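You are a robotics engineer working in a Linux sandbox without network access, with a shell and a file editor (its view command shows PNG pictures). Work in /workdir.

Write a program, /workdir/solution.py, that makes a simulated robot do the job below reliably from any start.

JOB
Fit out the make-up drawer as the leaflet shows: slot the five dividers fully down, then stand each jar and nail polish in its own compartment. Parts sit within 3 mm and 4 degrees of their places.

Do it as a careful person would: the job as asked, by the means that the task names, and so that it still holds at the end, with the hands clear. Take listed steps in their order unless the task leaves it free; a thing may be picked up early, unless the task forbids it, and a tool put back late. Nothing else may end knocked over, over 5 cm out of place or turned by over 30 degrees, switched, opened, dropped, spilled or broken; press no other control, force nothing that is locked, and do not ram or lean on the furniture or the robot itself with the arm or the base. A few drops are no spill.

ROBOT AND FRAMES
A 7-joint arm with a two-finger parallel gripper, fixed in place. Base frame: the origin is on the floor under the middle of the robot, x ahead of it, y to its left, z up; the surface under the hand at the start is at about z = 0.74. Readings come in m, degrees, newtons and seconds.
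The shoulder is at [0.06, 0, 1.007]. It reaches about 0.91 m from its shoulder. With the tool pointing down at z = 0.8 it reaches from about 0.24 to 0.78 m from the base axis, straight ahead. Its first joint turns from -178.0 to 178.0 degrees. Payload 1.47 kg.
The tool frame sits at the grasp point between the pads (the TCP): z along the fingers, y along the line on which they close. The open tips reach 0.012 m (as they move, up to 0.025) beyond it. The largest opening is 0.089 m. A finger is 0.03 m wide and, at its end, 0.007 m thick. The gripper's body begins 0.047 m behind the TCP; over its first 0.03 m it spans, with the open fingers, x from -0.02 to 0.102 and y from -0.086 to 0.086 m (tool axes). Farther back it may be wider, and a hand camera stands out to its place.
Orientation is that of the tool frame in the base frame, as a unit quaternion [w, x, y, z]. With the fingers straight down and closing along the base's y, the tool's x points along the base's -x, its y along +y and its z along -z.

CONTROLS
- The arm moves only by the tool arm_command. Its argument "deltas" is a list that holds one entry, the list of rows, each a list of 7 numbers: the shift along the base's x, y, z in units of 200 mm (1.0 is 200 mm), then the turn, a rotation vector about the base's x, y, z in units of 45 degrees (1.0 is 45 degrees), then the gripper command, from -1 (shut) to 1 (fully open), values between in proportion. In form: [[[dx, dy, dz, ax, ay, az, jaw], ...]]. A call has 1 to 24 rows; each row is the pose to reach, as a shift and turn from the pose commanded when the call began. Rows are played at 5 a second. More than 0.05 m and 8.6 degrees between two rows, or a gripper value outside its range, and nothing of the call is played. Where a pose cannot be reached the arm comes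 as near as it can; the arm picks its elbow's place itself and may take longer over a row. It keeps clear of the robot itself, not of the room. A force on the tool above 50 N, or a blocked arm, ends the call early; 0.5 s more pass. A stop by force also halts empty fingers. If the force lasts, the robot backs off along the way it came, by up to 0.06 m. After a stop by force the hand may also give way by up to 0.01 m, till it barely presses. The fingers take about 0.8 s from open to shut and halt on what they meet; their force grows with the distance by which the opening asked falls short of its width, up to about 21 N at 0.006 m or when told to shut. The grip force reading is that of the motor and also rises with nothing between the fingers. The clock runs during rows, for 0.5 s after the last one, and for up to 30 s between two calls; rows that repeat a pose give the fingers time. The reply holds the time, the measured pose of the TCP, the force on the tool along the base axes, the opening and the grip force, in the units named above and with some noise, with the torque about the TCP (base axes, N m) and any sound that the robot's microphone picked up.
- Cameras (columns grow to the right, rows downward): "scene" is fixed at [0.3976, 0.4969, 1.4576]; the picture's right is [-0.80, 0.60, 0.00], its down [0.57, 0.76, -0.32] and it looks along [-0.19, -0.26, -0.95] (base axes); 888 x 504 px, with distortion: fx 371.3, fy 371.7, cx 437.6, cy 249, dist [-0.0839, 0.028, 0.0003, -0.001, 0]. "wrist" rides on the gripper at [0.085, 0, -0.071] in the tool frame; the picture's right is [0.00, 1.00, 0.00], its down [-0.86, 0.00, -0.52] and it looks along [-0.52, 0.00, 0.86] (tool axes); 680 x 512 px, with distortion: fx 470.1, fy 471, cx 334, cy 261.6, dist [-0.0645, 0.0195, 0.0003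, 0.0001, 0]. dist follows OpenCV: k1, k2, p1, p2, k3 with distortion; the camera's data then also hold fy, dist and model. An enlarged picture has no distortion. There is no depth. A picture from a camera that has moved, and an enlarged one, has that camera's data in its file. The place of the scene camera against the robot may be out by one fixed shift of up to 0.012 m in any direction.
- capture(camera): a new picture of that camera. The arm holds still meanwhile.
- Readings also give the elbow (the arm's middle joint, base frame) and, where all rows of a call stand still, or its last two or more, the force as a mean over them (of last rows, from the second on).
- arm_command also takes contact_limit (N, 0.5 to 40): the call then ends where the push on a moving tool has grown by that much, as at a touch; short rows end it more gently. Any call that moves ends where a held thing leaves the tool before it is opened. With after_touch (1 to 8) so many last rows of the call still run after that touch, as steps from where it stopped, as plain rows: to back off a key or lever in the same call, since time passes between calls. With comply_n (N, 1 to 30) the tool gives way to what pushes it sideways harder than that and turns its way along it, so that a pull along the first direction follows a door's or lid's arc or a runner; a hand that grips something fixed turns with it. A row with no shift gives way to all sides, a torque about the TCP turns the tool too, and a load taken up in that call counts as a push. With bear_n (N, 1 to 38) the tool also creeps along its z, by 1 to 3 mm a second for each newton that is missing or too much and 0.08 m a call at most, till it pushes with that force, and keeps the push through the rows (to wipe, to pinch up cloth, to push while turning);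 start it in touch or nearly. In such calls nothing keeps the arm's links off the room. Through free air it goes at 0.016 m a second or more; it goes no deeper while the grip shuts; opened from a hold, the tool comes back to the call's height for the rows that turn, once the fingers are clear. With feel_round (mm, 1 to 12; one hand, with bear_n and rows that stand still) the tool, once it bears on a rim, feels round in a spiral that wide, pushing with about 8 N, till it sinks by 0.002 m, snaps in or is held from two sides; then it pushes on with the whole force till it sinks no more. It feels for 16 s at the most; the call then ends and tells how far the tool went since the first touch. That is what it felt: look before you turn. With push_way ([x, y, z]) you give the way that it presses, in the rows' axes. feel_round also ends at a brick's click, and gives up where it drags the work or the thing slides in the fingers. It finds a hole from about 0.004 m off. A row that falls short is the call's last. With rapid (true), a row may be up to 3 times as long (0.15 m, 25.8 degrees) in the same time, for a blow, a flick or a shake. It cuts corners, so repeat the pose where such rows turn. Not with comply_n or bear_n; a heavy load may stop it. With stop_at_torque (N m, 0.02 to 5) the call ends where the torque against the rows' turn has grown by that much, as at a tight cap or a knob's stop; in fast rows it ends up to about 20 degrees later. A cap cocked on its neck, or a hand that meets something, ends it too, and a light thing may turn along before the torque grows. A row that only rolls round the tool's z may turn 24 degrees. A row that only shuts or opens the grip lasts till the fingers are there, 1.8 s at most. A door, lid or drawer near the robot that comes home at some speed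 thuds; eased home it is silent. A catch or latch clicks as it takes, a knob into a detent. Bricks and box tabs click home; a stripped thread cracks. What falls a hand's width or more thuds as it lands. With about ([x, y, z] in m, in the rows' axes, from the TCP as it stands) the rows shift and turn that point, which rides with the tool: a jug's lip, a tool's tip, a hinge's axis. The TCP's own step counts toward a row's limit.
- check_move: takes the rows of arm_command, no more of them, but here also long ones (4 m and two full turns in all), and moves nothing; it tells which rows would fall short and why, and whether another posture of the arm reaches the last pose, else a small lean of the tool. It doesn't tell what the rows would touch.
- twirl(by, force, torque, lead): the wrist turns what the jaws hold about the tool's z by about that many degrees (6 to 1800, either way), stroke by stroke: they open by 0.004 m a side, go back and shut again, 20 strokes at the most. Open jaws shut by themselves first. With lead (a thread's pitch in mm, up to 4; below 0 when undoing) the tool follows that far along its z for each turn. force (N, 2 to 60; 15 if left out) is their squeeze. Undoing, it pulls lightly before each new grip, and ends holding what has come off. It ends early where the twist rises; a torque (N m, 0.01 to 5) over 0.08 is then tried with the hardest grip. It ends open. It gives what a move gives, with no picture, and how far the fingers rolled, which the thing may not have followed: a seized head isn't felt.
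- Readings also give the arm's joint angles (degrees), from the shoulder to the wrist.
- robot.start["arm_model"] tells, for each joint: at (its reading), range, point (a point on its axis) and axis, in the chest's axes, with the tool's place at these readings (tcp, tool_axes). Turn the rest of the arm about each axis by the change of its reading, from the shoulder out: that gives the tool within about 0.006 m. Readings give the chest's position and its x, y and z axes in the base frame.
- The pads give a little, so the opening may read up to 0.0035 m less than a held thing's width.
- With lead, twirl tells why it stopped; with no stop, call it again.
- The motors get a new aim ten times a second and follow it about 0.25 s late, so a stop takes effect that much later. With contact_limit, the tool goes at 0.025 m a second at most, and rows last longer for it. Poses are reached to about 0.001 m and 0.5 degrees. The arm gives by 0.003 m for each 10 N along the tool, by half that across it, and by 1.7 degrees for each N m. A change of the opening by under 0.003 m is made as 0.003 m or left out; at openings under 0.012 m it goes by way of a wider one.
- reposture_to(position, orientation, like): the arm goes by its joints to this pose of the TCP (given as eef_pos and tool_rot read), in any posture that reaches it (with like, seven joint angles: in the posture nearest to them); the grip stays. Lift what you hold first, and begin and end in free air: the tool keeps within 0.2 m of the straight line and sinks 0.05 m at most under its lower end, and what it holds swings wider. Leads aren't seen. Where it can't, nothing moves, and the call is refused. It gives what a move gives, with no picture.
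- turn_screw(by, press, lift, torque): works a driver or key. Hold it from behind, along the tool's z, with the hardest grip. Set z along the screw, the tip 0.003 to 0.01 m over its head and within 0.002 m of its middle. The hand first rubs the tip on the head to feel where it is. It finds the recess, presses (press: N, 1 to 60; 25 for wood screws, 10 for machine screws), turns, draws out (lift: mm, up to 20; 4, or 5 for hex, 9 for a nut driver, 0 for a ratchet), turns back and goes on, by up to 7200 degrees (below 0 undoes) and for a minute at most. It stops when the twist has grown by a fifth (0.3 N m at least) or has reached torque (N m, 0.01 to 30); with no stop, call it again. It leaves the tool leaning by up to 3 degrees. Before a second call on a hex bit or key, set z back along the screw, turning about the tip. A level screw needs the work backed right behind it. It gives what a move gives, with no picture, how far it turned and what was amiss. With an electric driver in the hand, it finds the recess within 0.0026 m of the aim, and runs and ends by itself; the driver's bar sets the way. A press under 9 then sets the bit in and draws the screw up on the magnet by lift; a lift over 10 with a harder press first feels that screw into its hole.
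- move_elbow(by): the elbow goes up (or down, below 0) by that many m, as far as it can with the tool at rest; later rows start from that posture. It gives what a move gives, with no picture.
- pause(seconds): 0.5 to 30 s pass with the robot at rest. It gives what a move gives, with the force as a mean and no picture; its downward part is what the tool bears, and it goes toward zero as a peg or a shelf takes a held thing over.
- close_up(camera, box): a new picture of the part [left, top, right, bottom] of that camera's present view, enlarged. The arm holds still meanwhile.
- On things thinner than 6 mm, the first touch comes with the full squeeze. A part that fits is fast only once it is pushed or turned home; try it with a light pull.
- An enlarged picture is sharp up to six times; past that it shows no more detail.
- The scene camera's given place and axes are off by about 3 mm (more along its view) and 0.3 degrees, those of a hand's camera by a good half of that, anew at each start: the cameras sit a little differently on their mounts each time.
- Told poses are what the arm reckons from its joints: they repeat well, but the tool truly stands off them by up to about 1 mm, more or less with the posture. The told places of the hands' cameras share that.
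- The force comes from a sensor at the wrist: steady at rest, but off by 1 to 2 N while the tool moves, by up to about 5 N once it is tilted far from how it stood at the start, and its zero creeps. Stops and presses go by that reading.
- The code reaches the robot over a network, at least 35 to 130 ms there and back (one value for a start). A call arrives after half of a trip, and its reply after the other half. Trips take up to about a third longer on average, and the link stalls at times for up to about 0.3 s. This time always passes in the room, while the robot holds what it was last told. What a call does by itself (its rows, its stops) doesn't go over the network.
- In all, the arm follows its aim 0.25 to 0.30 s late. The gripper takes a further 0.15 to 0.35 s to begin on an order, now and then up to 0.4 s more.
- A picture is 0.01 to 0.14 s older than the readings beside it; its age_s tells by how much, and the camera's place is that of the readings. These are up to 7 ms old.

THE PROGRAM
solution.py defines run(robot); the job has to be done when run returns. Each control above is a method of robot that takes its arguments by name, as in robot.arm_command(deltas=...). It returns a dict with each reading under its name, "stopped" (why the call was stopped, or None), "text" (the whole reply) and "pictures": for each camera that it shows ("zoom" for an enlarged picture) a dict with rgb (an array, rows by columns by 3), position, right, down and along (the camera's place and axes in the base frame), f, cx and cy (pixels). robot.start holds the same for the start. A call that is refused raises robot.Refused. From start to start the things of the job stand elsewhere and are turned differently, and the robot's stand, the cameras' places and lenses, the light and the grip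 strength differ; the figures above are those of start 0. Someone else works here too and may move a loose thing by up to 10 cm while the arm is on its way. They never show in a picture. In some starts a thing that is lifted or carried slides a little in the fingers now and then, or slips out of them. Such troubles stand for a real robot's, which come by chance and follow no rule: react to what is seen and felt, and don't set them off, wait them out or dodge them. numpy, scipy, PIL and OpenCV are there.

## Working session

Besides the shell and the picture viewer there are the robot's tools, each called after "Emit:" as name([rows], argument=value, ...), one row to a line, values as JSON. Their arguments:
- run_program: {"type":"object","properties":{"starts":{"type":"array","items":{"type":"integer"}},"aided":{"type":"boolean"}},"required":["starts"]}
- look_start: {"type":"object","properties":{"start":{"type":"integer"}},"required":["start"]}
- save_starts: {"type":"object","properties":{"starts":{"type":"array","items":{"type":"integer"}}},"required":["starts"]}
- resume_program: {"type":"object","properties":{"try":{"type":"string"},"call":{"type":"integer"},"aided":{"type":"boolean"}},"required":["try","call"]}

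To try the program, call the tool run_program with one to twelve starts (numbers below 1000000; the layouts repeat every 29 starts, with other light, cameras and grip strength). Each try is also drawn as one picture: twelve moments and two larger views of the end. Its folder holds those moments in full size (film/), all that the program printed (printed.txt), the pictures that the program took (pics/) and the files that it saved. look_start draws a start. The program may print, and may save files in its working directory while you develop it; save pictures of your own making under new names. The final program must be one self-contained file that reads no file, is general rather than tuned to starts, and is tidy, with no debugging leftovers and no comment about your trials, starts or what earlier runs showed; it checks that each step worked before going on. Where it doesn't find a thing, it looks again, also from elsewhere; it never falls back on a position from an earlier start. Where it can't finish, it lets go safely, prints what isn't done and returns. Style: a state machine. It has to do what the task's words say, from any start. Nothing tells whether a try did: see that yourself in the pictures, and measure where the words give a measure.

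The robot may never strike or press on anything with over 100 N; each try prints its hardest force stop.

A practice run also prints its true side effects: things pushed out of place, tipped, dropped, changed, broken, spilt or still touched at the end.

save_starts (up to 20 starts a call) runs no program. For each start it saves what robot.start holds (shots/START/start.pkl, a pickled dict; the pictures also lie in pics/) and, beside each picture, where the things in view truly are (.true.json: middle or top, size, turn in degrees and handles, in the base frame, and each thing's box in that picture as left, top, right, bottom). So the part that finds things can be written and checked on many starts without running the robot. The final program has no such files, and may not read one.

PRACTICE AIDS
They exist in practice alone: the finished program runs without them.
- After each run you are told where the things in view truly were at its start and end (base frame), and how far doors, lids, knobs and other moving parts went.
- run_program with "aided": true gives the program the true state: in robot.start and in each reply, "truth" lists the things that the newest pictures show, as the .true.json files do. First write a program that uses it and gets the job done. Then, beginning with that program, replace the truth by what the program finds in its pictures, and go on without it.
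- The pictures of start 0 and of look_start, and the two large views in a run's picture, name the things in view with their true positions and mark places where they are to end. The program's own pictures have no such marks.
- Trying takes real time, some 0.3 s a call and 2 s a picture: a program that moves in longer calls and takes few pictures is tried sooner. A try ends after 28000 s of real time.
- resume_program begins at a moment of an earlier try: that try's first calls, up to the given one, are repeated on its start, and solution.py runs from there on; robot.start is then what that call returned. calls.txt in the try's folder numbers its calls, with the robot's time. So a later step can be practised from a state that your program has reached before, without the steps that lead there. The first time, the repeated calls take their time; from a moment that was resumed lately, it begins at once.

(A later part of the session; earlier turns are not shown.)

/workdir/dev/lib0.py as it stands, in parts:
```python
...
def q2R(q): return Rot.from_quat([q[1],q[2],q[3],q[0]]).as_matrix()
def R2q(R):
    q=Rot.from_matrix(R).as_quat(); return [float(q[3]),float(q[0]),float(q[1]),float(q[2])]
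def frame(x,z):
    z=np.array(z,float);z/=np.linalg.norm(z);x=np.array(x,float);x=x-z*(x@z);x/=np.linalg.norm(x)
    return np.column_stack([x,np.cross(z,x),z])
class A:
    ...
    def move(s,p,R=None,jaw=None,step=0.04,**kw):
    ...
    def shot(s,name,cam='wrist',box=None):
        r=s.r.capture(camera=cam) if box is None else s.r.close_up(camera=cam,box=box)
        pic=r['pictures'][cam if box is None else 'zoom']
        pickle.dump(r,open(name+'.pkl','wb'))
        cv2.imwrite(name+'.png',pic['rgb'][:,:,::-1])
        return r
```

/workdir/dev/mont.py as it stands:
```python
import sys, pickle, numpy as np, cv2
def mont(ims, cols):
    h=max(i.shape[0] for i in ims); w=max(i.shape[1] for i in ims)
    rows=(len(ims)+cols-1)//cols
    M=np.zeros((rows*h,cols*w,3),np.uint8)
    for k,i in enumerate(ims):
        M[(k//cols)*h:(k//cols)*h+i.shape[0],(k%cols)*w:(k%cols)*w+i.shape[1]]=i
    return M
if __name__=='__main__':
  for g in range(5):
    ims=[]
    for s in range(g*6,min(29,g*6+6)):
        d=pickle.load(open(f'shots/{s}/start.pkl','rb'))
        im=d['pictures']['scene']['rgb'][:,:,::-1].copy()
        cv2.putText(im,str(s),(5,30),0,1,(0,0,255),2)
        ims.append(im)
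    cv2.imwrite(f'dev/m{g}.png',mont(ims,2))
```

Emit:
run_program(starts=[1], aided=true)

```text
start 1: the program ran to its end; ended at 12 s after 15 calls; force stops 0; side effects: none; picture: runs/004_start1/film.png
truly, at the start (base frame, m): make-up drawer middle [0.286, 0.518, 0.788], turned -46.0 degrees; long divider middle [0.053, 0.744, 0.769], turned 44.0 degrees; long divider middle [0.077, 0.72, 0.769], turned 44.0 degrees; short divider middle [0.1, 0.696, 0.769], turned 44.0 degrees; short divider middle [0.124, 0.671, 0.769], turned 44.0 degrees; short divider middle [0.148, 0.647, 0.769], turned 44.0 degrees; pink jar middle [0.602, 0.424, 0.777], turned 3.0 degrees; blue jar middle [0.395, 0.139, 0.777], turned -164.0 degrees; yellow jar middle [0.277, 0.279, 0.777], turned -171.0 degrees; red nail polish middle [0.546, 0.473, 0.779], turned 121.0 degrees; purple nail polish middle [0.448, 0.379, 0.779], turned 117.0 degrees; teal nail polish middle [0.368, 0.248, 0.779], turned -113.0 degrees; green work board middle [0.279, 0.511, 0.751], turned -46.0 degrees
truly, at the end (base frame, m): make-up drawer middle [0.286, 0.518, 0.788], turned -46.0 degrees; long divider middle [0.053, 0.744, 0.769], turned 44.0 degrees; long divider middle [0.077, 0.72, 0.769], turned 44.0 degrees; short divider middle [0.1, 0.696, 0.769], turned 44.0 degrees; short divider middle [0.124, 0.671, 0.769], turned 44.0 degrees; short divider middle [0.148, 0.647, 0.769], turned 44.0 degrees; pink jar middle [0.602, 0.424, 0.777], turned 3.0 degrees; blue jar middle [0.395, 0.139, 0.777], turned -164.0 degrees; yellow jar middle [0.277, 0.279, 0.777], turned -171.0 degrees; red nail polish middle [0.546, 0.473, 0.779], turned 121.0 degrees; purple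 nail polish middle [0.448, 0.379, 0.779], turned 117.0 degrees; teal nail polish middle [0.368, 0.248, 0.779], turned -113.0 degrees; green work board middle [0.279, 0.511, 0.751], turned -46.0 degrees; drawer leaflet middle [0.53, 0.753, 0.873], turned -44.0 degrees
7: the arm is stretched; short by 0.029 m and 6.0 degrees)
joints allow a turn about the tool's z of: [330.0, -30.0]
chest position: [-0.0, 0.0, 1.0071]
chest axes: [[1.0, 0.0, 0.0], [0.0, 1.0, 0.0], [0.0, 0.0, 1.0]] []
near [0.31210593 0.54321021 0.91536289] clock: 5.4
eef_pos: [0.2763, 0.5241, 1.0051]
tool_rot: [-0.215, -0.313, 0.921, -0.087]
force: [0.5, -0.3, 0.7]
torque: [0.07, 0.04, -0.04]
gripper_width: 0.0888
finger_force: 0.0
joint angles: [63.2, 57.4, -3.0, 22.7, 14.0, 124.6, -151.1]
elbow: [0.1871, 0.2439, 1.121]
out of reach, approached as far as the arm can: row 3 (row 3: the arm is stretched; short by 0.033 m and 2.0 degrees)
joints allow a turn about the tool's z of: [320.0, -30.0]
chest position: [-0.0, 0.0, 1.0071]
chest axes: [[1.0, 0.0, 0.0], [0.0, 1.0, 0.0], [0.0, 0.0, 1.0]] []
rack [0.13844134 0.72304516 0.91536289] clock: 6.6
eef_pos: [0.2751, 0.5249, 1.0044]
tool_rot: [-0.215, -0.313, 0.921, -0.087]
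force: [0.7, -0.2, 1.1]
torque: [0.09, 0.04, -0.04]
gripper_width: 0.0888
finger_force: 0.1
joint angles: [62.7, 56.2, -0.3, 25.0, 11.9, 123.4, -150.7]
elbow: [0.1849, 0.2421, 1.127]
out of reach, approached as far as the arm can: row 1 (row 1: the arm is stretched; short by 0.036 m and 1.0 degrees)
joints allow a turn about the tool's z of: [330.0, -30.0]
chest position: [-0.0, 0.0, 1.0071]
chest axes: [[1.0, 0.0, 0.0], [0.0, 1.0, 0.0], [0.0, 0.0, 1.0]] []
rack2 [0.10154531 0.68741507 0.929     ] clock: 8.9
eef_pos: [0.1009, 0.6874, 0.9285]
tool_rot: [0.001, -0.376, 0.927, -0.002]
force: [0.5, 0.0, 0.2]
torque: [0.0, 0.05, 0.01]
gripper_width: 0.0888
finger_force: 0.1
joint angles: [87.2, 52.0, -1.2, 46.0, 0.9, 82.2, -137.9]
elbow: [0.0741, 0.2628, 1.1459]
joints allow a turn about the tool's z of: [330.0, -40.0]
chest position: [-0.0, 0.0001, 1.0071]
chest axes: [[1.0, 0.0001, 0.0], [-0.0001, 1.0, -0.0001], [0.0, 0.0001, 1.0]] []
items [0.49966369 0.34898846 1.06536289] clock: 12.2
eef_pos: [0.4173, 0.4176, 1.0368]
tool_rot: [-0.198, -0.365, 0.906, -0.079]
force: [0.6, -0.2, 0.6]
torque: [0.04, 0.05, -0.04]
gripper_width: 0.0888
finger_force: 0.0
joint angles: [49.0, 53.7, -2.8, 22.9, 4.5, 127.9, -175.0]
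elbow: [0.237, 0.2002, 1.1378]
out of reach, approached as far as the arm can: row 12 (row 12: joint 7 at its end (1 is at the shoulder); short by 0.035 m and 2.0 degrees)
joints allow a turn about the tool's z of: [360.0, 0.0]
chest position: [-0.0, 0.0, 1.0071]
chest axes: [[1.0, -0.0001, 0.0], [0.0001, 1.0, 0.0], [0.0, 0.0, 1.0]] []
```

```bash
cd /workdir/runs/004_start1 && ls . pics film; head -c 3500 printed.txt; cat calls.txt | cut -c1-150
```

```text
.:
calls.txt
film
film.png
items.pkl
items.png
leaf.pkl
leaf.png
leaf2.pkl
leaf2.png
near.pkl
near.png
nearz1.pkl
nearz1.png
nearz2.pkl
nearz2.png
over.pkl
over.png
pics
printed.txt
rack.pkl
rack.png
rack2.pkl
rack2.png
scene2.pkl
scene2.png
solution.py

film:
00_0s.png
01_0s.png
02_5s.png
03_5s.png
04_5s.png
05_5s.png
06_9s.png
07_9s.png
08_9s.png
09_9s.png
10_12s.png
11_12s.png

pics:
000_scene.json
000_scene.png
000_wrist.json
000_wrist.png
001_zoom.json
001_zoom.png
002_zoom.json
002_zoom.png
004_wrist.json
004_wrist.png
007_wrist.json
007_wrist.png
008_zoom.json
008_zoom.png
009_zoom.json
009_zoom.png
011_wrist.json
011_wrist.png
013_wrist.json
013_wrist.png
014_scene.json
014_scene.png
016_wrist.json
016_wrist.png
[{'name': 'make-up drawer', 'centre': [0.286, 0.518, 0.788], 'size': [0.304, 0.243, 0.078], 'yaw': -46.0, 'tilt': 0, 'foot_top_z': [0.749, 0.827]}, {'name': 'long divider', 'centre': [0.053, 0.744, 0.769], 'size': [0.263, 0.004, 0.04], 'yaw': 44.0, 'tilt': 0, 'foot_top_z': [0.749, 0.789]}, {'name': 'long divider', 'centre': [0.077, 0.72, 0.769], 'size': [0.263, 0.004, 0.04], 'yaw': 44.0, 'tilt': 0, 'foot_top_z': [0.749, 0.789]}, {'name': 'short divider', 'centre': [0.1, 0.696, 0.769], 'size': [0.193, 0.004, 0.04], 'yaw': 44.0, 'tilt': 0, 'foot_top_z': [0.749, 0.789]}, {'name': 'short divider', 'centre':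 [0.124, 0.671, 0.769], 'size': [0.193, 0.004, 0.04], 'yaw': 44.0, 'tilt': 0, 'foot_top_z': [0.749, 0.789]}, {'name': 'short divider', 'centre': [0.148, 0.647, 0.769], 'size': [0.193, 0.004, 0.04], 'yaw': 44.0, 'tilt': 0, 'foot_top_z': [0.749, 0.789]}, {'name': 'pink jar', 'centre': [0.602, 0.424, 0.777], 'size': [0.049, 0.049, 0.056], 'yaw': 3.0, 'tilt': 0, 'foot_top_z': [0.749, 0.805]}, {'name': 'blue jar', 'centre': [0.395, 0.139, 0.777], 'size': [0.049, 0.049, 0.056], 'yaw': -164.0, 'tilt': 0, 'foot_top_z': [0.749, 0.805]}, {'name': 'yellow jar', 'centre': [0.277, 0.279, 0.777], 'size': [0.049, 0.049, 0.056], 'yaw': -171.0, 'tilt': 0, 'foot_top_z': [0.749, 0.805]}, {'name': 'red nail polish', 'centre': [0.546, 0.473, 0.779], 'size': [0.036, 0.036, 0.061], 'yaw': 121.0, 'tilt': 0, 'foot_top_z': [0.749, 0.81]}, {'name': 'purple nail polish', 'centre': [0.448, 0.379, 0.779], 'size': [0.036, 0.036, 0.061], 'yaw': 117.0, 'tilt': 0, 'foot_top_z': [0.749, 0.81]}, {'name': 'teal nail polish', 'centre': [0.368, 0.248, 0.779], 'size': [0.036, 0.036, 0.061], 'yaw': -113.0, 'tilt': 0, 'foot_top_z': [0.749, 0.81]}, {'name': 'green work board', 'centre': [0.279, 0.511, 0.751], 'size': [0.7, 0.36, 0.023], 'yaw': -46.0, 'tilt': 0, 'foot_top_z': [0.74, 0.763]}]
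dict_keys(['stopped', 'text', '2.65 times; it has an f, cx and cy of its own', 'truth', 'pictures']) 2.65 times; it has an f, cx and cy of its own {'position': array([0.0532, 0.5031, 1.4578]), 'right': array([ 0.6941, -0.7199,  0.    ]), 'down': array([-0.668 , -0.6441, -0.3728]), 'along': array([ 0.2684,  0.2587, -0.9279]), 'f': 1105.4, 'cx': 186.0, 'cy': 634.8, 'age_s': 0.036} (505, 888, 3)
over [0.31210593 0.54321021 1.06536289] clock: 3.2
eef_pos: [0.2545, 0.5142, 1.0659]
tool_rot: [-0.195, -0.282, 0.936, -0.078]
force: [0.7, -0.3, 0.7]
torque: [0.06, 0.06, -0.04]
gripper_width: 0.0888
finger_force: 0.1
joint angles: [65.4, 48.8, -5.8, 27.4, 16.4, 125.8, -145.7]
elbow: [0.1711, 0.23, 1.1609]
out of reach, approached as far as the arm can: row 7 (row 7: the arm is stretched; short by 0.029 m and 6.0 degrees)
joints allow a turn about the tool's z of: [330.0, -30.0]
chest position: [-0.0, 0.0, 1.0071]
chest axes: [[1.0, 0.0, 0.0], [0.0, 1.0, 0.0], [0.0, 0.0, 1.0]] []
near [0.31210593 0.54321021 0.91536289] clock: 5.4
eef_pos: [0.2763, 0.5241, 1.0051]
tool_rot: [-0.215, -0.313, 0.921, -0.087]
force: [0.5, -0.3, 0.7]
torque: [0.07, 0.04, -0.04]
gripper_width: 0.0888
finger_force: 0.0
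joint angles: [63.2, 57.4, -3.0, 22.7, 14.0, 124.6, -151.1]
elbow: [0.1871, 0.2439, 1.121]
out of reach, approached as far as the arm can: row 3 (row 3: the arm is stretched; short by 0.033 m and 2.0 degrees)
joints allow a turn about the tool's z of: [320.0, -30.0]
chest position: [-0.0, 0.0, 1.0071]
chest axes: [[1.0, 0.0, 0.0], [0.0, 1.0, 0.0], [0.0, 0.0, 1.0]] []
rack [0.13844134 0.72304516 0.91536289] clock: 61 0.1 s close_up
2 0.2 s close_up
3 3.2 s arm_command
4 3.3 s capture
5 5.4 s arm_command
6 5.5 s capture
7 5.6 s close_up
8 5.7 s close_up
9 6.6 s arm_command
10 6.7 s capture
11 8.9 s arm_command
12 9.0 s capture
13 9.1 s capture
14 12.2 s arm_command
15 12.3 s capture
```

View /workdir/runs/004_start1/leaf.png

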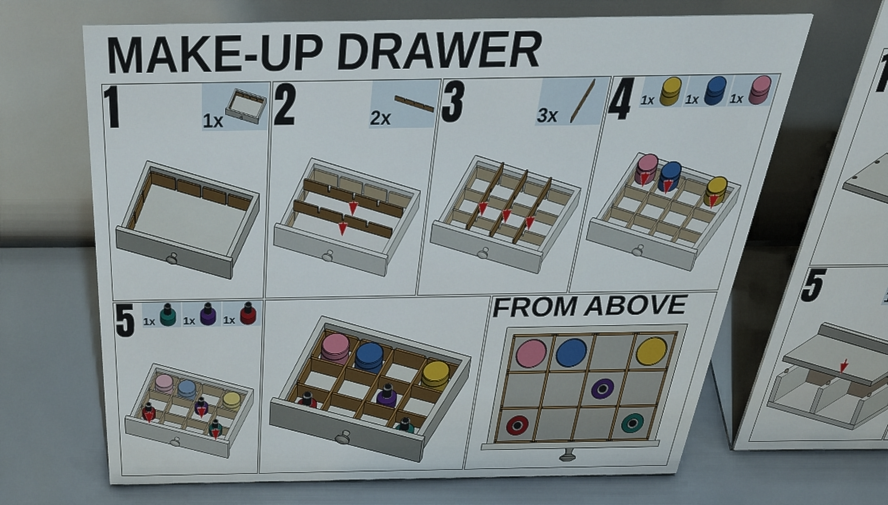

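View /workdir/runs/004_start1/leaf2.png

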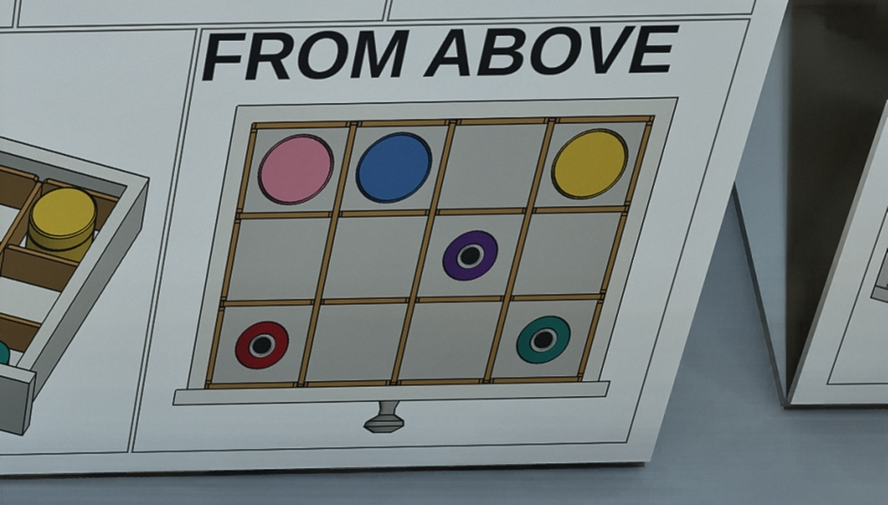

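View /workdir/runs/004_start1/near.png

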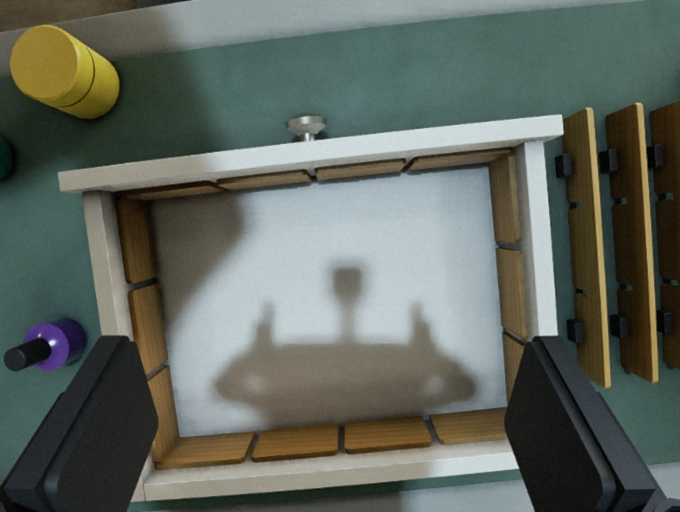

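View /workdir/runs/004_start1/rack2.png

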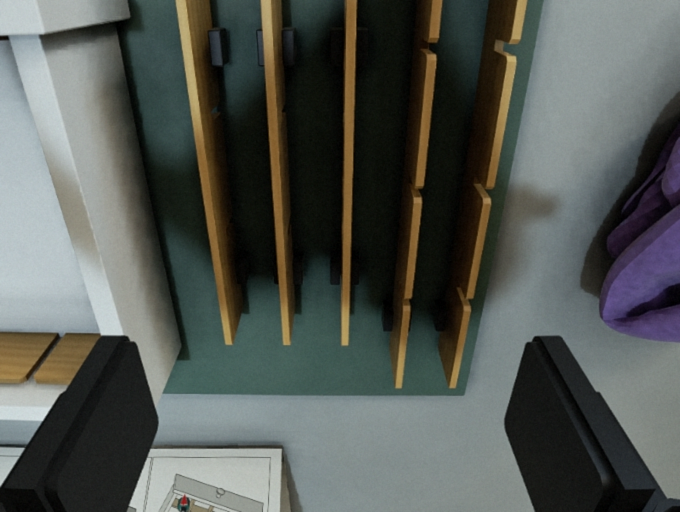

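View /workdir/runs/004_start1/nearz1.png

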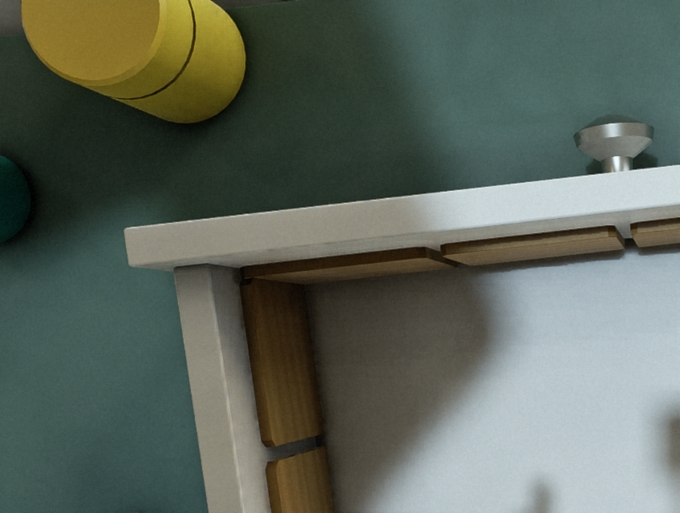

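View /workdir/runs/004_start1/film.png

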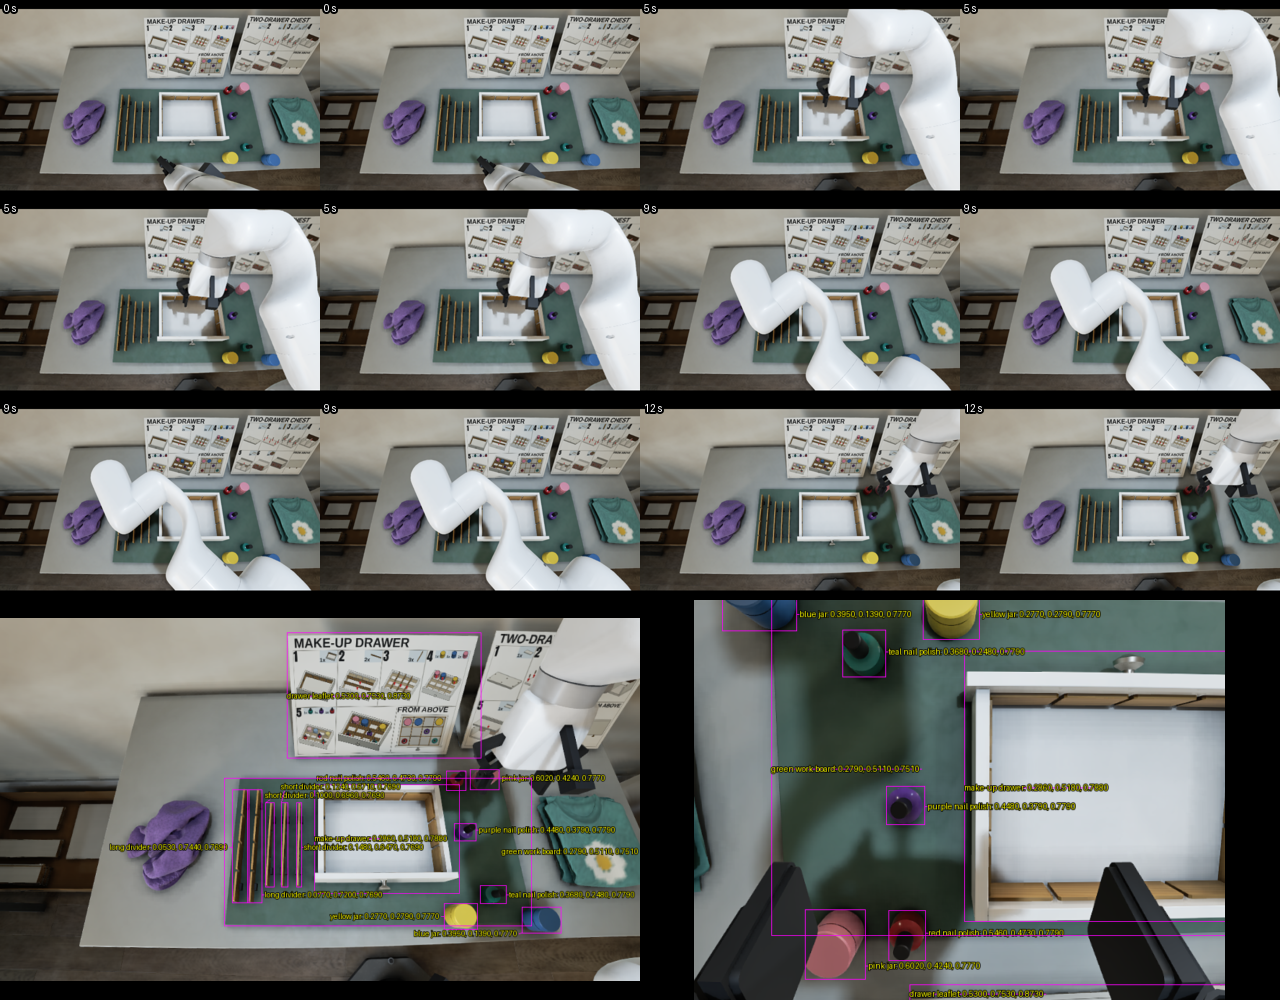

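```bash
cd /workdir && cat >> dev/lib0.py <<'E'
def proj(pic,P):
    P=np.atleast_2d(P)-pic['position']
    z=P@pic['along'];x=P@pic['right']/z;y=P@pic['down']/z
    if 'dist' in pic:
        k1,k2,p1,p2,k3=pic['dist'];r2=x*x+y*y;g=1+k1*r2+k2*r2*r2+k3*r2**3
        x,y=x*g+2*p1*x*y+p2*(r2+2*x*x),y*g+p1*(r2+2*y*y)+2*p2*x*y
    return np.column_stack([pic['cx']+pic['f']*x,pic['cy']+pic.get('fy',pic['f'])*y])
def boxat(pic,P,zoom):
    h,w=pic['rgb'].shape[:2];c=proj(pic,P)[0];bw,bh=w/zoom/2,h/zoom/2
    x=np.clip(c[0],bw,w-bw);y=np.clip(c[1],bh,h-bh)
    return [int(x-bw),int(y-bh),int(x+bw),int(y+bh)]
E
cat dev/lib0.py > solution.py; cat >> solution.py <<'E'
def run(robot):
    a=A(robot)
    th=robot.start['truth']
    dr=[x for x in th if x['name']=='make-up drawer'][0]
    y=np.radians(dr['yaw']);u=np.array([np.cos(y),np.sin(y),0]);v=np.array([-u[1],u[0],0]);Z=np.array([0,0,1.])
    c=np.array(dr['centre']);c[2]=0
    c=c+v*0.009
    def look(name,tgt,h,xdir,tilt=31):
        t=np.radians(tilt)
        z=-Z*np.cos(t)+xdir*np.sin(t)
        R=frame(xdir,z)
        al=R@np.array([-0.5175,0,0.8557])
        p=tgt-al*h-R@np.array([0.085,0,-0.071])
        r=a.move(p,R)
        print(name,p.round(4),R2q(R),r['eef_pos'],r['tool_rot'],r['joint angles'],[l for l in r['text'].split('\n') if 'reach' in l])
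        r=a.shot(name)
        print(r['text'])
        r2=robot.pause(seconds=0.5);print(r2['eef_pos'],r2['tool_rot'])
        return r['pictures']['wrist']
    a.move(c-v*0.05+Z*1.05,frame(-u,-Z))
    pic=look('d_top',c+Z*0.76-v*0.03,0.30,v)
    pic=look('d_top2',c+Z*0.76-v*0.0,0.24,v)
    a.shot('d_top2_a','wrist',boxat(pic,c+Z*0.795+v*0.095,6))
    a.shot('d_top2_b','wrist',boxat(pic,c+Z*0.795+u*0.13+v*0.032,6))
    pic=look('d_left',c+Z*0.76,0.30,u,5)
    a.shot('d_left_a','wrist',boxat(pic,c+Z*0.79-u*0.13+v*0.032,5))
    pic=look('d_right',c+Z*0.76,0.30,-u,5)
    a.shot('d_right_a','wrist',boxat(pic,c+Z*0.79+u*0.13+v*0.032,5))
    pic=look('d_front',c+Z*0.76-v*0.03,0.28,v,0)
    a.shot('d_front_a','wrist',boxat(pic,c+Z*0.79-v*0.095,5))
    pic=look('r_top',c+Z*0.77-u*0.257-v*0.03,0.30,v)
    pic=look('r_side',c+Z*0.77-u*0.257,0.28,u,-5)
    a.shot('r_side_a','wrist',boxat(pic,c+Z*0.77-u*0.3+v*0.11,4))
    pic=look('r_side2',c+Z*0.77-u*0.3,0.28,-u,0)
    a.shot('r_side2_a','wrist',boxat(pic,c+Z*0.77-u*0.325-v*0.10,4))
    a.shot('r_side2_b','wrist',boxat(pic,c+Z*0.77-u*0.19-v*0.07,4))
    a.move(c-v*0.05+Z*1.05,frame(v,-Z))
    pic=look('i_top',c+Z*0.76+u*0.27-v*0.03,0.42,v)
    # hand in front of the scene camera
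    sc=robot.start['pictures']['scene']
    P=np.array([0.36,0.42,1.02])
    for nm,R in (('h_side',frame(u,v)),('h_face',frame(Z,v))):
        for j in (1,0.2,-1):
            a.move(P,R,jaw=j);r=a.move(P,R)
            print(nm,r['text'])
            a.shot(f'{nm}_{j}','scene',boxat(sc,P-v*0.03,4 if j<1 else 1.5))
            a.shot(f'{nm}_{j}_w')
            if nm=='h_side' and j==1: a.shot(f'{nm}_{j}z','scene',boxat(sc,P-v*0.03,4))
            if nm=='h_face' and j==1: a.shot(f'{nm}_{j}z','scene',boxat(sc,P-v*0.03,3))
E
```

```text
(no output)
```

Emit:
run_program(starts=[16], aided=true)

```text
start 16: the program ran to its end; ended at 77 s after 65 calls; force stops 0; side effects: none; picture: runs/005_start16/film.png
truly, at the start (base frame, m): make-up drawer middle [0.352, 0.37, 0.788], turned -46.0 degrees; long divider middle [0.12, 0.598, 0.769], turned 44.0 degrees; long divider middle [0.144, 0.573, 0.769], turned 44.0 degrees; short divider middle [0.167, 0.549, 0.769], turned 44.0 degrees; short divider middle [0.191, 0.524, 0.769], turned 44.0 degrees; short divider middle [0.214, 0.5, 0.769], turned 44.0 degrees; pink jar middle [0.468, 0.043, 0.777], turned 167.0 degrees; blue jar middle [0.353, 0.119, 0.777], turned 158.0 degrees; yellow jar middle [0.279, 0.207, 0.777], turned -117.0 degrees; red nail polish middle [0.642, 0.289, 0.779], turned -70.0 degrees; purple nail polish middle [0.417, 0.173, 0.779], turned 136.0 degrees; teal nail polish middle [0.51, 0.192, 0.779], turned -51.0 degrees; green work board middle [0.345, 0.363, 0.751], turned -46.0 degrees; drawer leaflet middle [0.562, 0.588, 0.873], turned -44.0 degrees
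truly, at the end (base frame, m): make-up drawer middle [0.384, 0.406, 0.788], turned -47.0 degrees; long divider middle [0.12, 0.598, 0.769], turned 44.0 degrees; long divider middle [0.144, 0.573, 0.769], turned 44.0 degrees; short divider middle [0.167, 0.549, 0.769], turned 44.0 degrees; short divider middle [0.191, 0.524, 0.769], turned 44.0 degrees; short divider middle [0.214, 0.5, 0.769], turned 44.0 degrees; pink jar middle [0.468, 0.043, 0.777], turned 167.0 degrees; yellow jar middle [0.279, 0.207, 0.777], turned -117.0 degrees; red nail polish middle [0.642, 0.289, 0.779], turned -70.0 degrees; green work board middle [0.345, 0.363, 0.751], turned -46.0 degrees; drawer leaflet middle [0.562, 0.588, 0.873], turned -44.0 degrees
ipper_width: 0.0888
finger_force: 0.0
joint angles: [-73.5, -24.8, 135.3, 152.8, 20.6, -75.6, 102.6]
elbow: [0.051, 0.161, 1.2571]
joints allow a turn about the tool's z of: [80.0, -70.0]
chest position: [-0.0001, 0.0001, 1.0068]
chest axes: [[1.0, 0.0, 0.0], [0.0, 1.0, 0.0], [0.0, 0.0, 1.0]]
h_side clock: 62.5
eef_pos: [0.3601, 0.4202, 1.0206]
tool_rot: [-0.65, 0.652, -0.273, 0.278]
force: [-0.2, -0.6, 0.0]
torque: [-0.01, -0.01, 0.04]
gripper_width: 0.0528
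finger_force: 0.2
joint angles: [-75.4, -23.9, 137.0, 152.8, 19.7, -75.9, 101.7]
elbow: [0.056, 0.1582, 1.2589]
joints allow a turn about the tool's z of: [80.0, -70.0]
chest position: [-0.0002, 0.0001, 1.0068]
chest axes: [[1.0, 0.0, 0.0], [0.0, 1.0, 0.0], [0.0, 0.0, 1.0]]
h_side clock: 65.7
eef_pos: [0.3598, 0.4194, 1.0203]
tool_rot: [0.653, -0.65, 0.277, -0.274]
force: [0.1, -0.3, -0.5]
torque: [0.04, -0.04, 0.05]
gripper_width: 0.0
finger_force: 15.8
joint angles: [-75.5, -24.1, 137.1, 152.9, 19.7, -76.2, 102.5]
elbow: [0.0559, 0.159, 1.2589]
joints allow a turn about the tool's z of: [80.0, -70.0]
chest position: [-0.0001, 0.0001, 1.0068]
chest axes: [[1.0, 0.0, 0.0], [0.0, 1.0, 0.0], [0.0, 0.0, 1.0]]
h_face clock: 70.7
eef_pos: [0.3604, 0.4205, 1.02]
tool_rot: [-0.266, 0.655, 0.266, 0.655]
force: [0.1, -0.2, -0.4]
torque: [0.04, -0.04, 0.05]
gripper_width: 0.0888
finger_force: 0.1
joint angles: [-59.0, -34.2, 118.1, 153.8, 18.1, -72.3, 25.5]
elbow: [0.004, 0.183, 1.2352]
joints allow a turn about the tool's z of: [170.0, 0.0]
chest position: [-0.0001, 0.0001, 1.0068]
chest axes: [[1.0, 0.0, 0.0], [0.0, 1.0, 0.0], [0.0, 0.0, 1.0]]
h_face clock: 73.4
eef_pos: [0.3602, 0.4202, 1.0197]
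tool_rot: [-0.265, 0.655, 0.265, 0.656]
force: [-0.3, -0.1, -0.3]
torque: [0.03, -0.03, -0.01]
gripper_width: 0.0536
finger_force: 0.1
joint angles: [-59.7, -33.6, 119.0, 153.7, 18.3, -72.6, 24.7]
elbow: [0.0069, 0.1821, 1.2369]
joints allow a turn about the tool's z of: [170.0, 0.0]
chest position: [-0.0001, 0.0001, 1.0068]
chest axes: [[1.0, 0.0, 0.0], [0.0, 1.0, 0.0], [0.0, 0.0, 1.0]]
h_face clock: 76.6
eef_pos: [0.3594, 0.4194, 1.0207]
tool_rot: [-0.266, 0.657, 0.264, 0.654]
force: [0.2, -0.4, -0.5]
torque: [0.04, -0.04, 0.08]
gripper_width: 0.0
finger_force: 22.5
joint angles: [-59.2, -32.8, 118.7, 154.1, 18.1, -72.3, 24.5]
elbow: [0.0071, 0.178, 1.2401]
joints allow a turn about the tool's z of: [170.0, 0.0]
chest position: [-0.0001, 0.0001, 1.0068]
chest axes: [[1.0, 0.0, 0.0], [0.0, 1.0, 0.0], [0.0, 0.0, 1.0]]
```

```bash
cd /workdir/runs/005_start16 && grep -E "^(d_|r_|i_|\[0)" printed.txt | cut -c1-330; python3 -c "
import pickle,glob,sys,cv2
sys.path.insert(0,'/workdir/dev')
from mont import mont
for n in 'd_top d_top2 d_left d_right d_front r_top r_side r_side2 i_top'.split():
    r=pickle.load(open(n+'.pkl','rb'));print(n,[(t['centre'],t['yaw']) for t in r['truth'] if t['name']=='make-up drawer'])
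cv2.imwrite('m.png',mont([cv2.imread(n+'.png') for n in 'd_top d_top2 d_left d_right r_top i_top'.split()],3))
cv2.imwrite('m2.png',mont([cv2.imread(n+'.png') for n in 'd_top2_a d_left_a d_front_a r_side_a r_side2_a r_side2_b'.split()],3))
"
```

```text
d_top [0.3114 0.3308 0.9554] [-0.10010925769267617, 0.8934625979839114, 0.3609823213883136, 0.2477791076204069] [0.3122, 0.331, 0.9558] [-0.103, 0.893, 0.361, 0.248] [32.4, -29.0, 24.0, 157.0, 15.1, 19.7, -0.1] []
[0.3122, 0.3311, 0.9559] [-0.102, 0.893, 0.361, 0.248]
d_top2 [0.3329 0.3515 0.8954] [-0.10010925769267617, 0.8934625979839114, 0.3609823213883136, 0.2477791076204069] [0.3326, 0.3518, 0.8957] [-0.097, 0.894, 0.359, 0.249] [21.1, -13.6, 34.6, 156.2, 6.8, 4.8, 6.7] []
[0.3326, 0.3518, 0.8957] [-0.097, 0.894, 0.359, 0.249]
d_left [0.3958 0.3376 0.9511] [0.017043452449268498, 0.919628736799129, -0.3903592390338813, 0.04015185777441384] [0.3956, 0.3376, 0.9508] [0.013, 0.92, -0.39, 0.041] [-12.6, 4.1, 61.0, 117.4, -9.8, 60.9, 99.1] []
[0.3955, 0.3374, 0.9507] [0.013, 0.92, -0.389, 0.042]
d_right [0.3211 0.415  0.9511] [-0.04015185777441383, 0.3903592390338813, 0.919628736799129, 0.017043452449268498] [0.3213, 0.4147, 0.9517] [-0.042, 0.394, 0.918, 0.019] [-8.2, 9.2, 66.7, 115.5, -3.9, 59.5, -73.5] []
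[0.3212, 0.4146, 0.9516] [-0.042, 0.394, 0.918, 0.019]
d_front [0.38   0.397  0.9286] [0.0, 0.9271838545667873, 0.37460659341591207, 0.0] [0.3797, 0.3972, 0.928] [0.0, 0.927, 0.375, -0.003] [7.2, 14.2, 47.3, 111.1, -11.9, 60.0, 15.7] []
[0.3797, 0.3973, 0.9281] [0.0, 0.927, 0.375, -0.003]
r_top [0.1329 0.5157 0.9654] [-0.10010925769267617, 0.8934625979839114, 0.3609823213883136, 0.2477791076204069] [0.1326, 0.5157, 0.9655] [-0.1, 0.893, 0.362, 0.248] [8.9, -14.6, 76.2, 130.6, -13.2, 30.5, 53.5] []
[0.1327, 0.5156, 0.9655] [-0.1, 0.893, 0.363, 0.248]
r_side [0.2316 0.5076 0.9327] [-0.017043452449268498, 0.919628736799129, -0.3903592390338813, -0.04015185777441384] [0.2316, 0.5076, 0.933] [-0.016, 0.92, -0.39, -0.042] [-53.2, -27.2, 113.3, 105.7, 33.2, 65.2, 94.0] []
[0.2316, 0.5076, 0.9331] [-0.016, 0.92, -0.39, -0.042]
r_side2 [0.1085 0.6351 0.9386] [-0.0, 0.3907311284892738, 0.9205048534524404, 0.0] [0.1079, 0.6348, 0.939] [0.002, 0.391, 0.92, -0.001] [-74.0, -38.7, 149.1, 72.0, 19.2, 74.5, -58.4] []
[0.108, 0.6348, 0.9391] [0.003, 0.392, 0.92, -0.001]
i_top [0.4992 0.1368 1.0754] [-0.10010925769267617, 0.8934625979839114, 0.3609823213883136, 0.2477791076204069] [0.4987, 0.1366, 1.076] [-0.103, 0.893, 0.361, 0.248] [-93.9, 52.2, 123.8, 130.1, -42.4, 55.4, 2.9] []
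[0.4987, 0.1367, 1.0761] [-0.102, 0.893, 0.361, 0.249]
d_top [([0.352, 0.37, 0.788], -46.0)]
d_top2 [([0.384, 0.406, 0.788], -47.0)]
d_left [([0.384, 0.406, 0.788], -47.0)]
d_right [([0.384, 0.406, 0.788], -47.0)]
d_front [([0.384, 0.406, 0.788], -47.0)]
r_top [([0.384, 0.406, 0.788], -47.0)]
r_side [([0.384, 0.406, 0.788], -47.0)]
r_side2 [([0.384, 0.406, 0.788], -47.0)]
i_top [([0.384, 0.406, 0.788], -47.0)]
```

View /workdir/runs/005_start16/m.png

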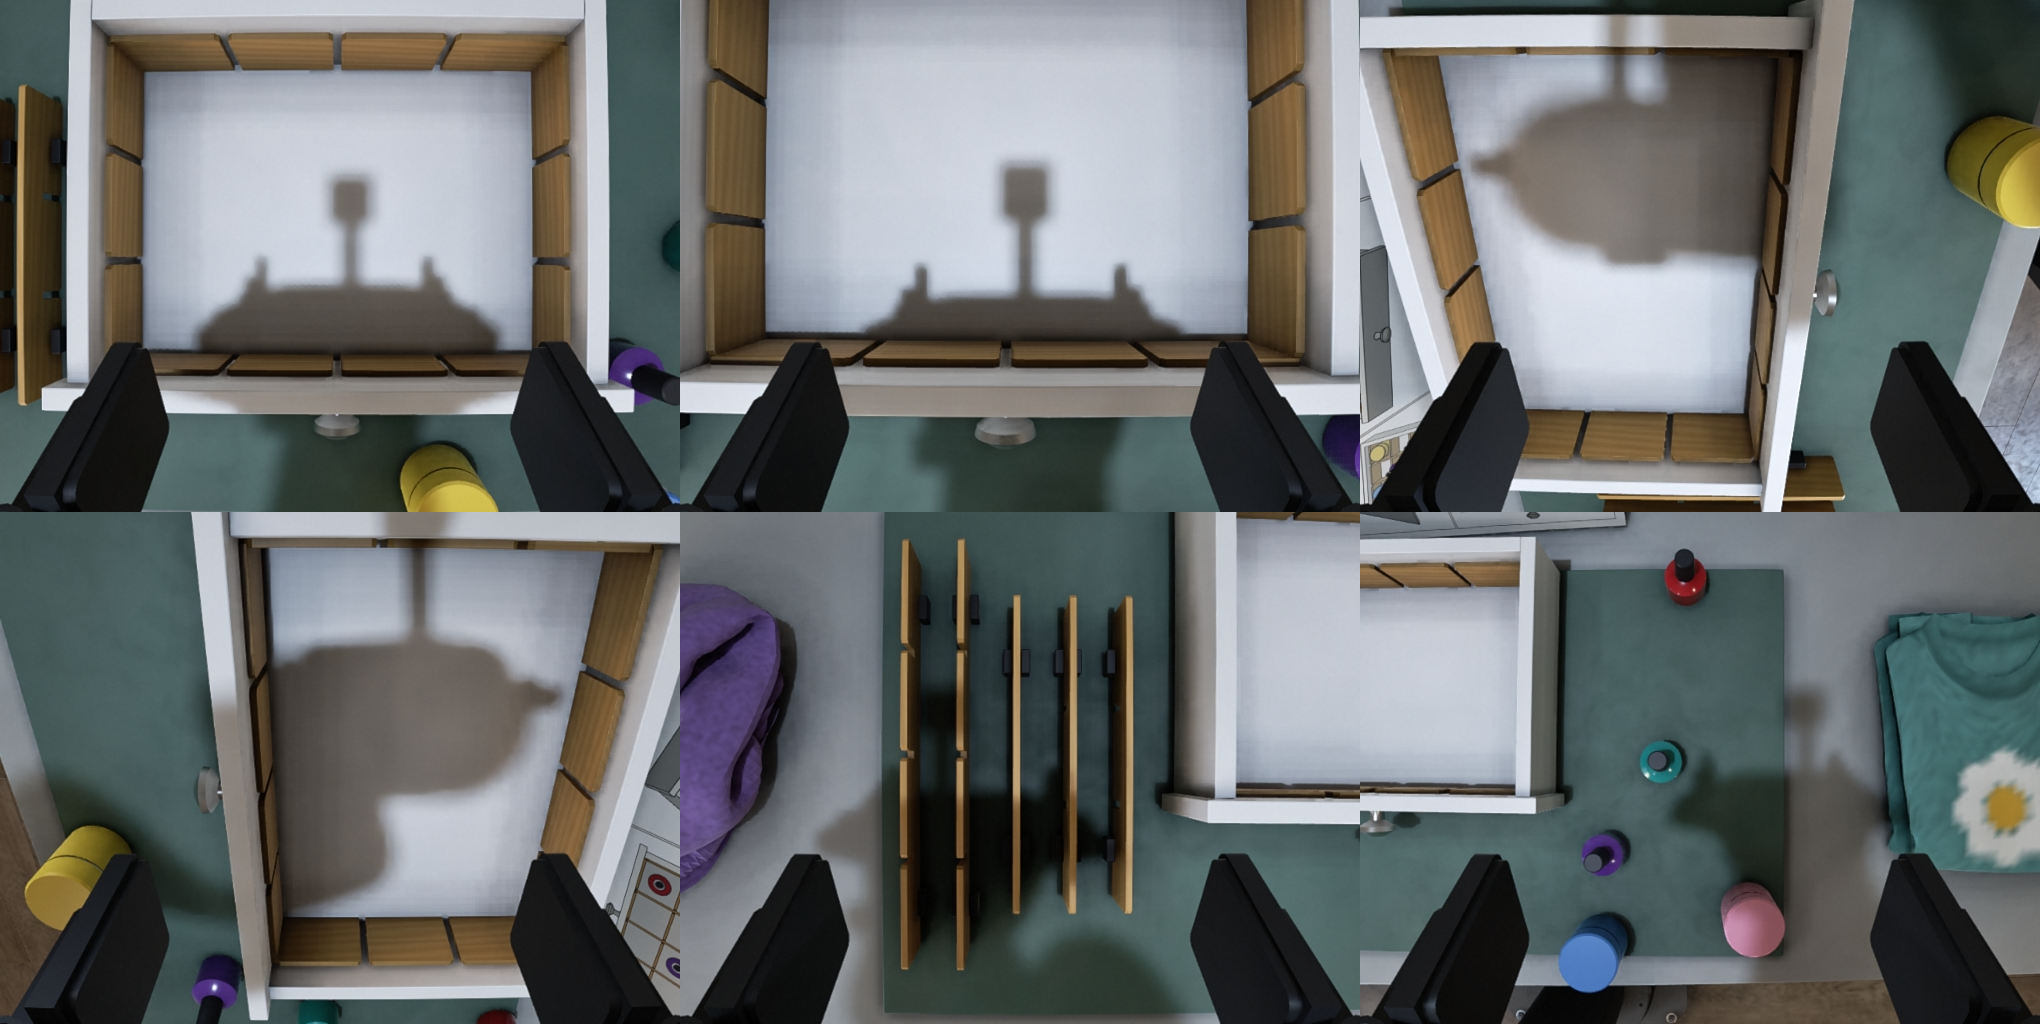

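View /workdir/runs/005_start16/m2.png

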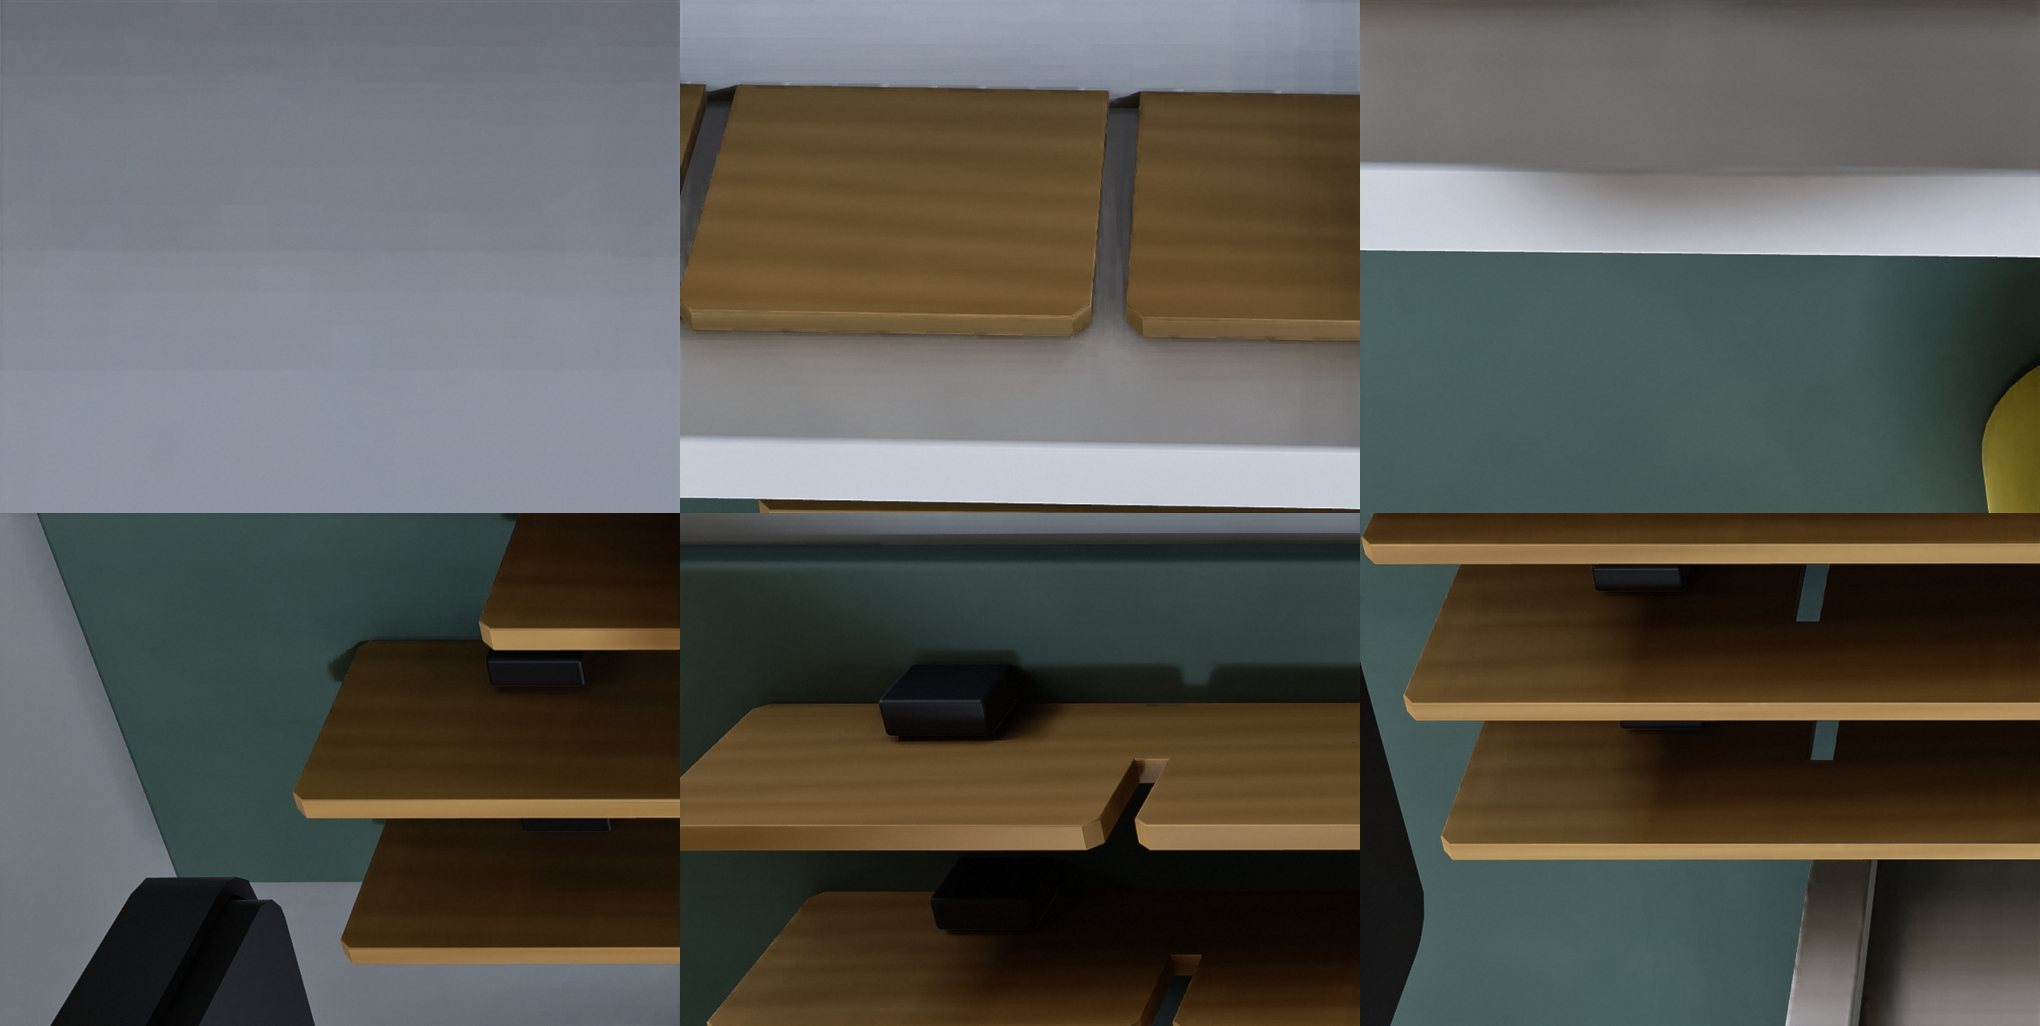

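```bash
cd /workdir/runs/005_start16 && cat > /workdir/dev/rect.py <<'E'
import sys,pickle,cv2,numpy as np
sys.path.insert(0,'/workdir/dev')
from lib0 import *
from mont import mont
def rect(pic,O,ex,ey,xr,yr,s):
    xs=np.arange(xr[0],xr[1],s);ys=np.arange(yr[0],yr[1],s)
    X,Y=np.meshgrid(xs,ys)
    P=O+X.reshape(-1,1)*ex+Y.reshape(-1,1)*ey
    uv=proj(pic,P).reshape(X.shape+(2,)).astype(np.float32)
    return cv2.remap(pic['rgb'][:,:,::-1].copy(),uv[...,0],uv[...,1],cv2.INTER_CUBIC)
def grid(im,xr,yr,s,g=0.01,lab=2):
    im=im.copy()
    for k in range(int(np.ceil(xr[0]/g)),int(xr[1]/g)+1):
        x=int(round((k*g-xr[0])/s));o=im.copy();cv2.line(o,(x,0),(x,9999),(0,0,255) if k==0 else (0,255,255),1);im=cv2.addWeighted(o,.3,im,.7,0)
        if k%lab==0:cv2.putText(im,str(int(round(k*g*1000))),(x+1,10),0,.35,(0,0,255),1)
    for k in range(int(np.ceil(yr[0]/g)),int(yr[1]/g)+1):
        y=int(round((k*g-yr[0])/s));o=im.copy();cv2.line(o,(0,y),(9999,y),(0,0,255) if k==0 else (0,255,255),1);im=cv2.addWeighted(o,.3,im,.7,0)
        if k%lab==0:cv2.putText(im,str(int(round(k*g*1000))),(1,y-1),0,.35,(0,0,255),1)
    return im
def load(n):
    r=pickle.load(open(n+'.pkl','rb'));return r,list(r['pictures'].values())[0]
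E
python3 -c "
import sys;sys.path.insert(0,'/workdir/dev')
from rect import *
ims=[]
for n,ax in (('h_side_1',0),('h_face_1',1)):
    r,pic=load(n);w,_=load(n+'_w');R=q2R(w['tool_rot']) if 'tool_rot' in w else None
    y=np.radians(-46);u=np.array([np.cos(y),np.sin(y),0]);v=np.array([-u[1],u[0],0]);Z=np.array([0,0,1.])
    xr=(-.14,.14);yr=(-.26,.05);s=.0004
    im=rect(pic,np.array([.36,.42,1.02]),u,v,xr,yr,s);ims.append(grid(cv2.convertScaleAbs(im,alpha=1.4,beta=10),xr,yr,s))
cv2.imwrite('m3.png',mont(ims,2))
"
```

```text
(no output)
```

View /workdir/runs/005_start16/m3.png

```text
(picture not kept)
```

```bash
cd /workdir/runs/005_start16 && python3 -c "
import sys;sys.path.insert(0,'/workdir/dev')
from rect import *
y=np.radians(-46);u=np.array([np.cos(y),np.sin(y),0]);v=np.array([-u[1],u[0],0]);Z=np.array([0,0,1.])
r,pic=load('d_top');print(r.keys(),pic['position'],pic['along'])
xr=(-.17,.17);yr=(-.13,.15);s=.0004
ims=[]
for z in (.797,.815):
  im=rect(pic,np.array([.352,.37,z])+v*.009,u,-v,xr,yr,s);ims.append(grid(im,xr,yr,s))
cv2.imwrite('m3.png',mont(ims,2))
"
```

```text
dict_keys(['stopped', 'text', 'taken', 'truth', 'pictures']) [0.338  0.3558 1.0597] [-3.3e-03  9.0e-04 -1.0e+00]
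```

View /workdir/runs/005_start16/m3.png

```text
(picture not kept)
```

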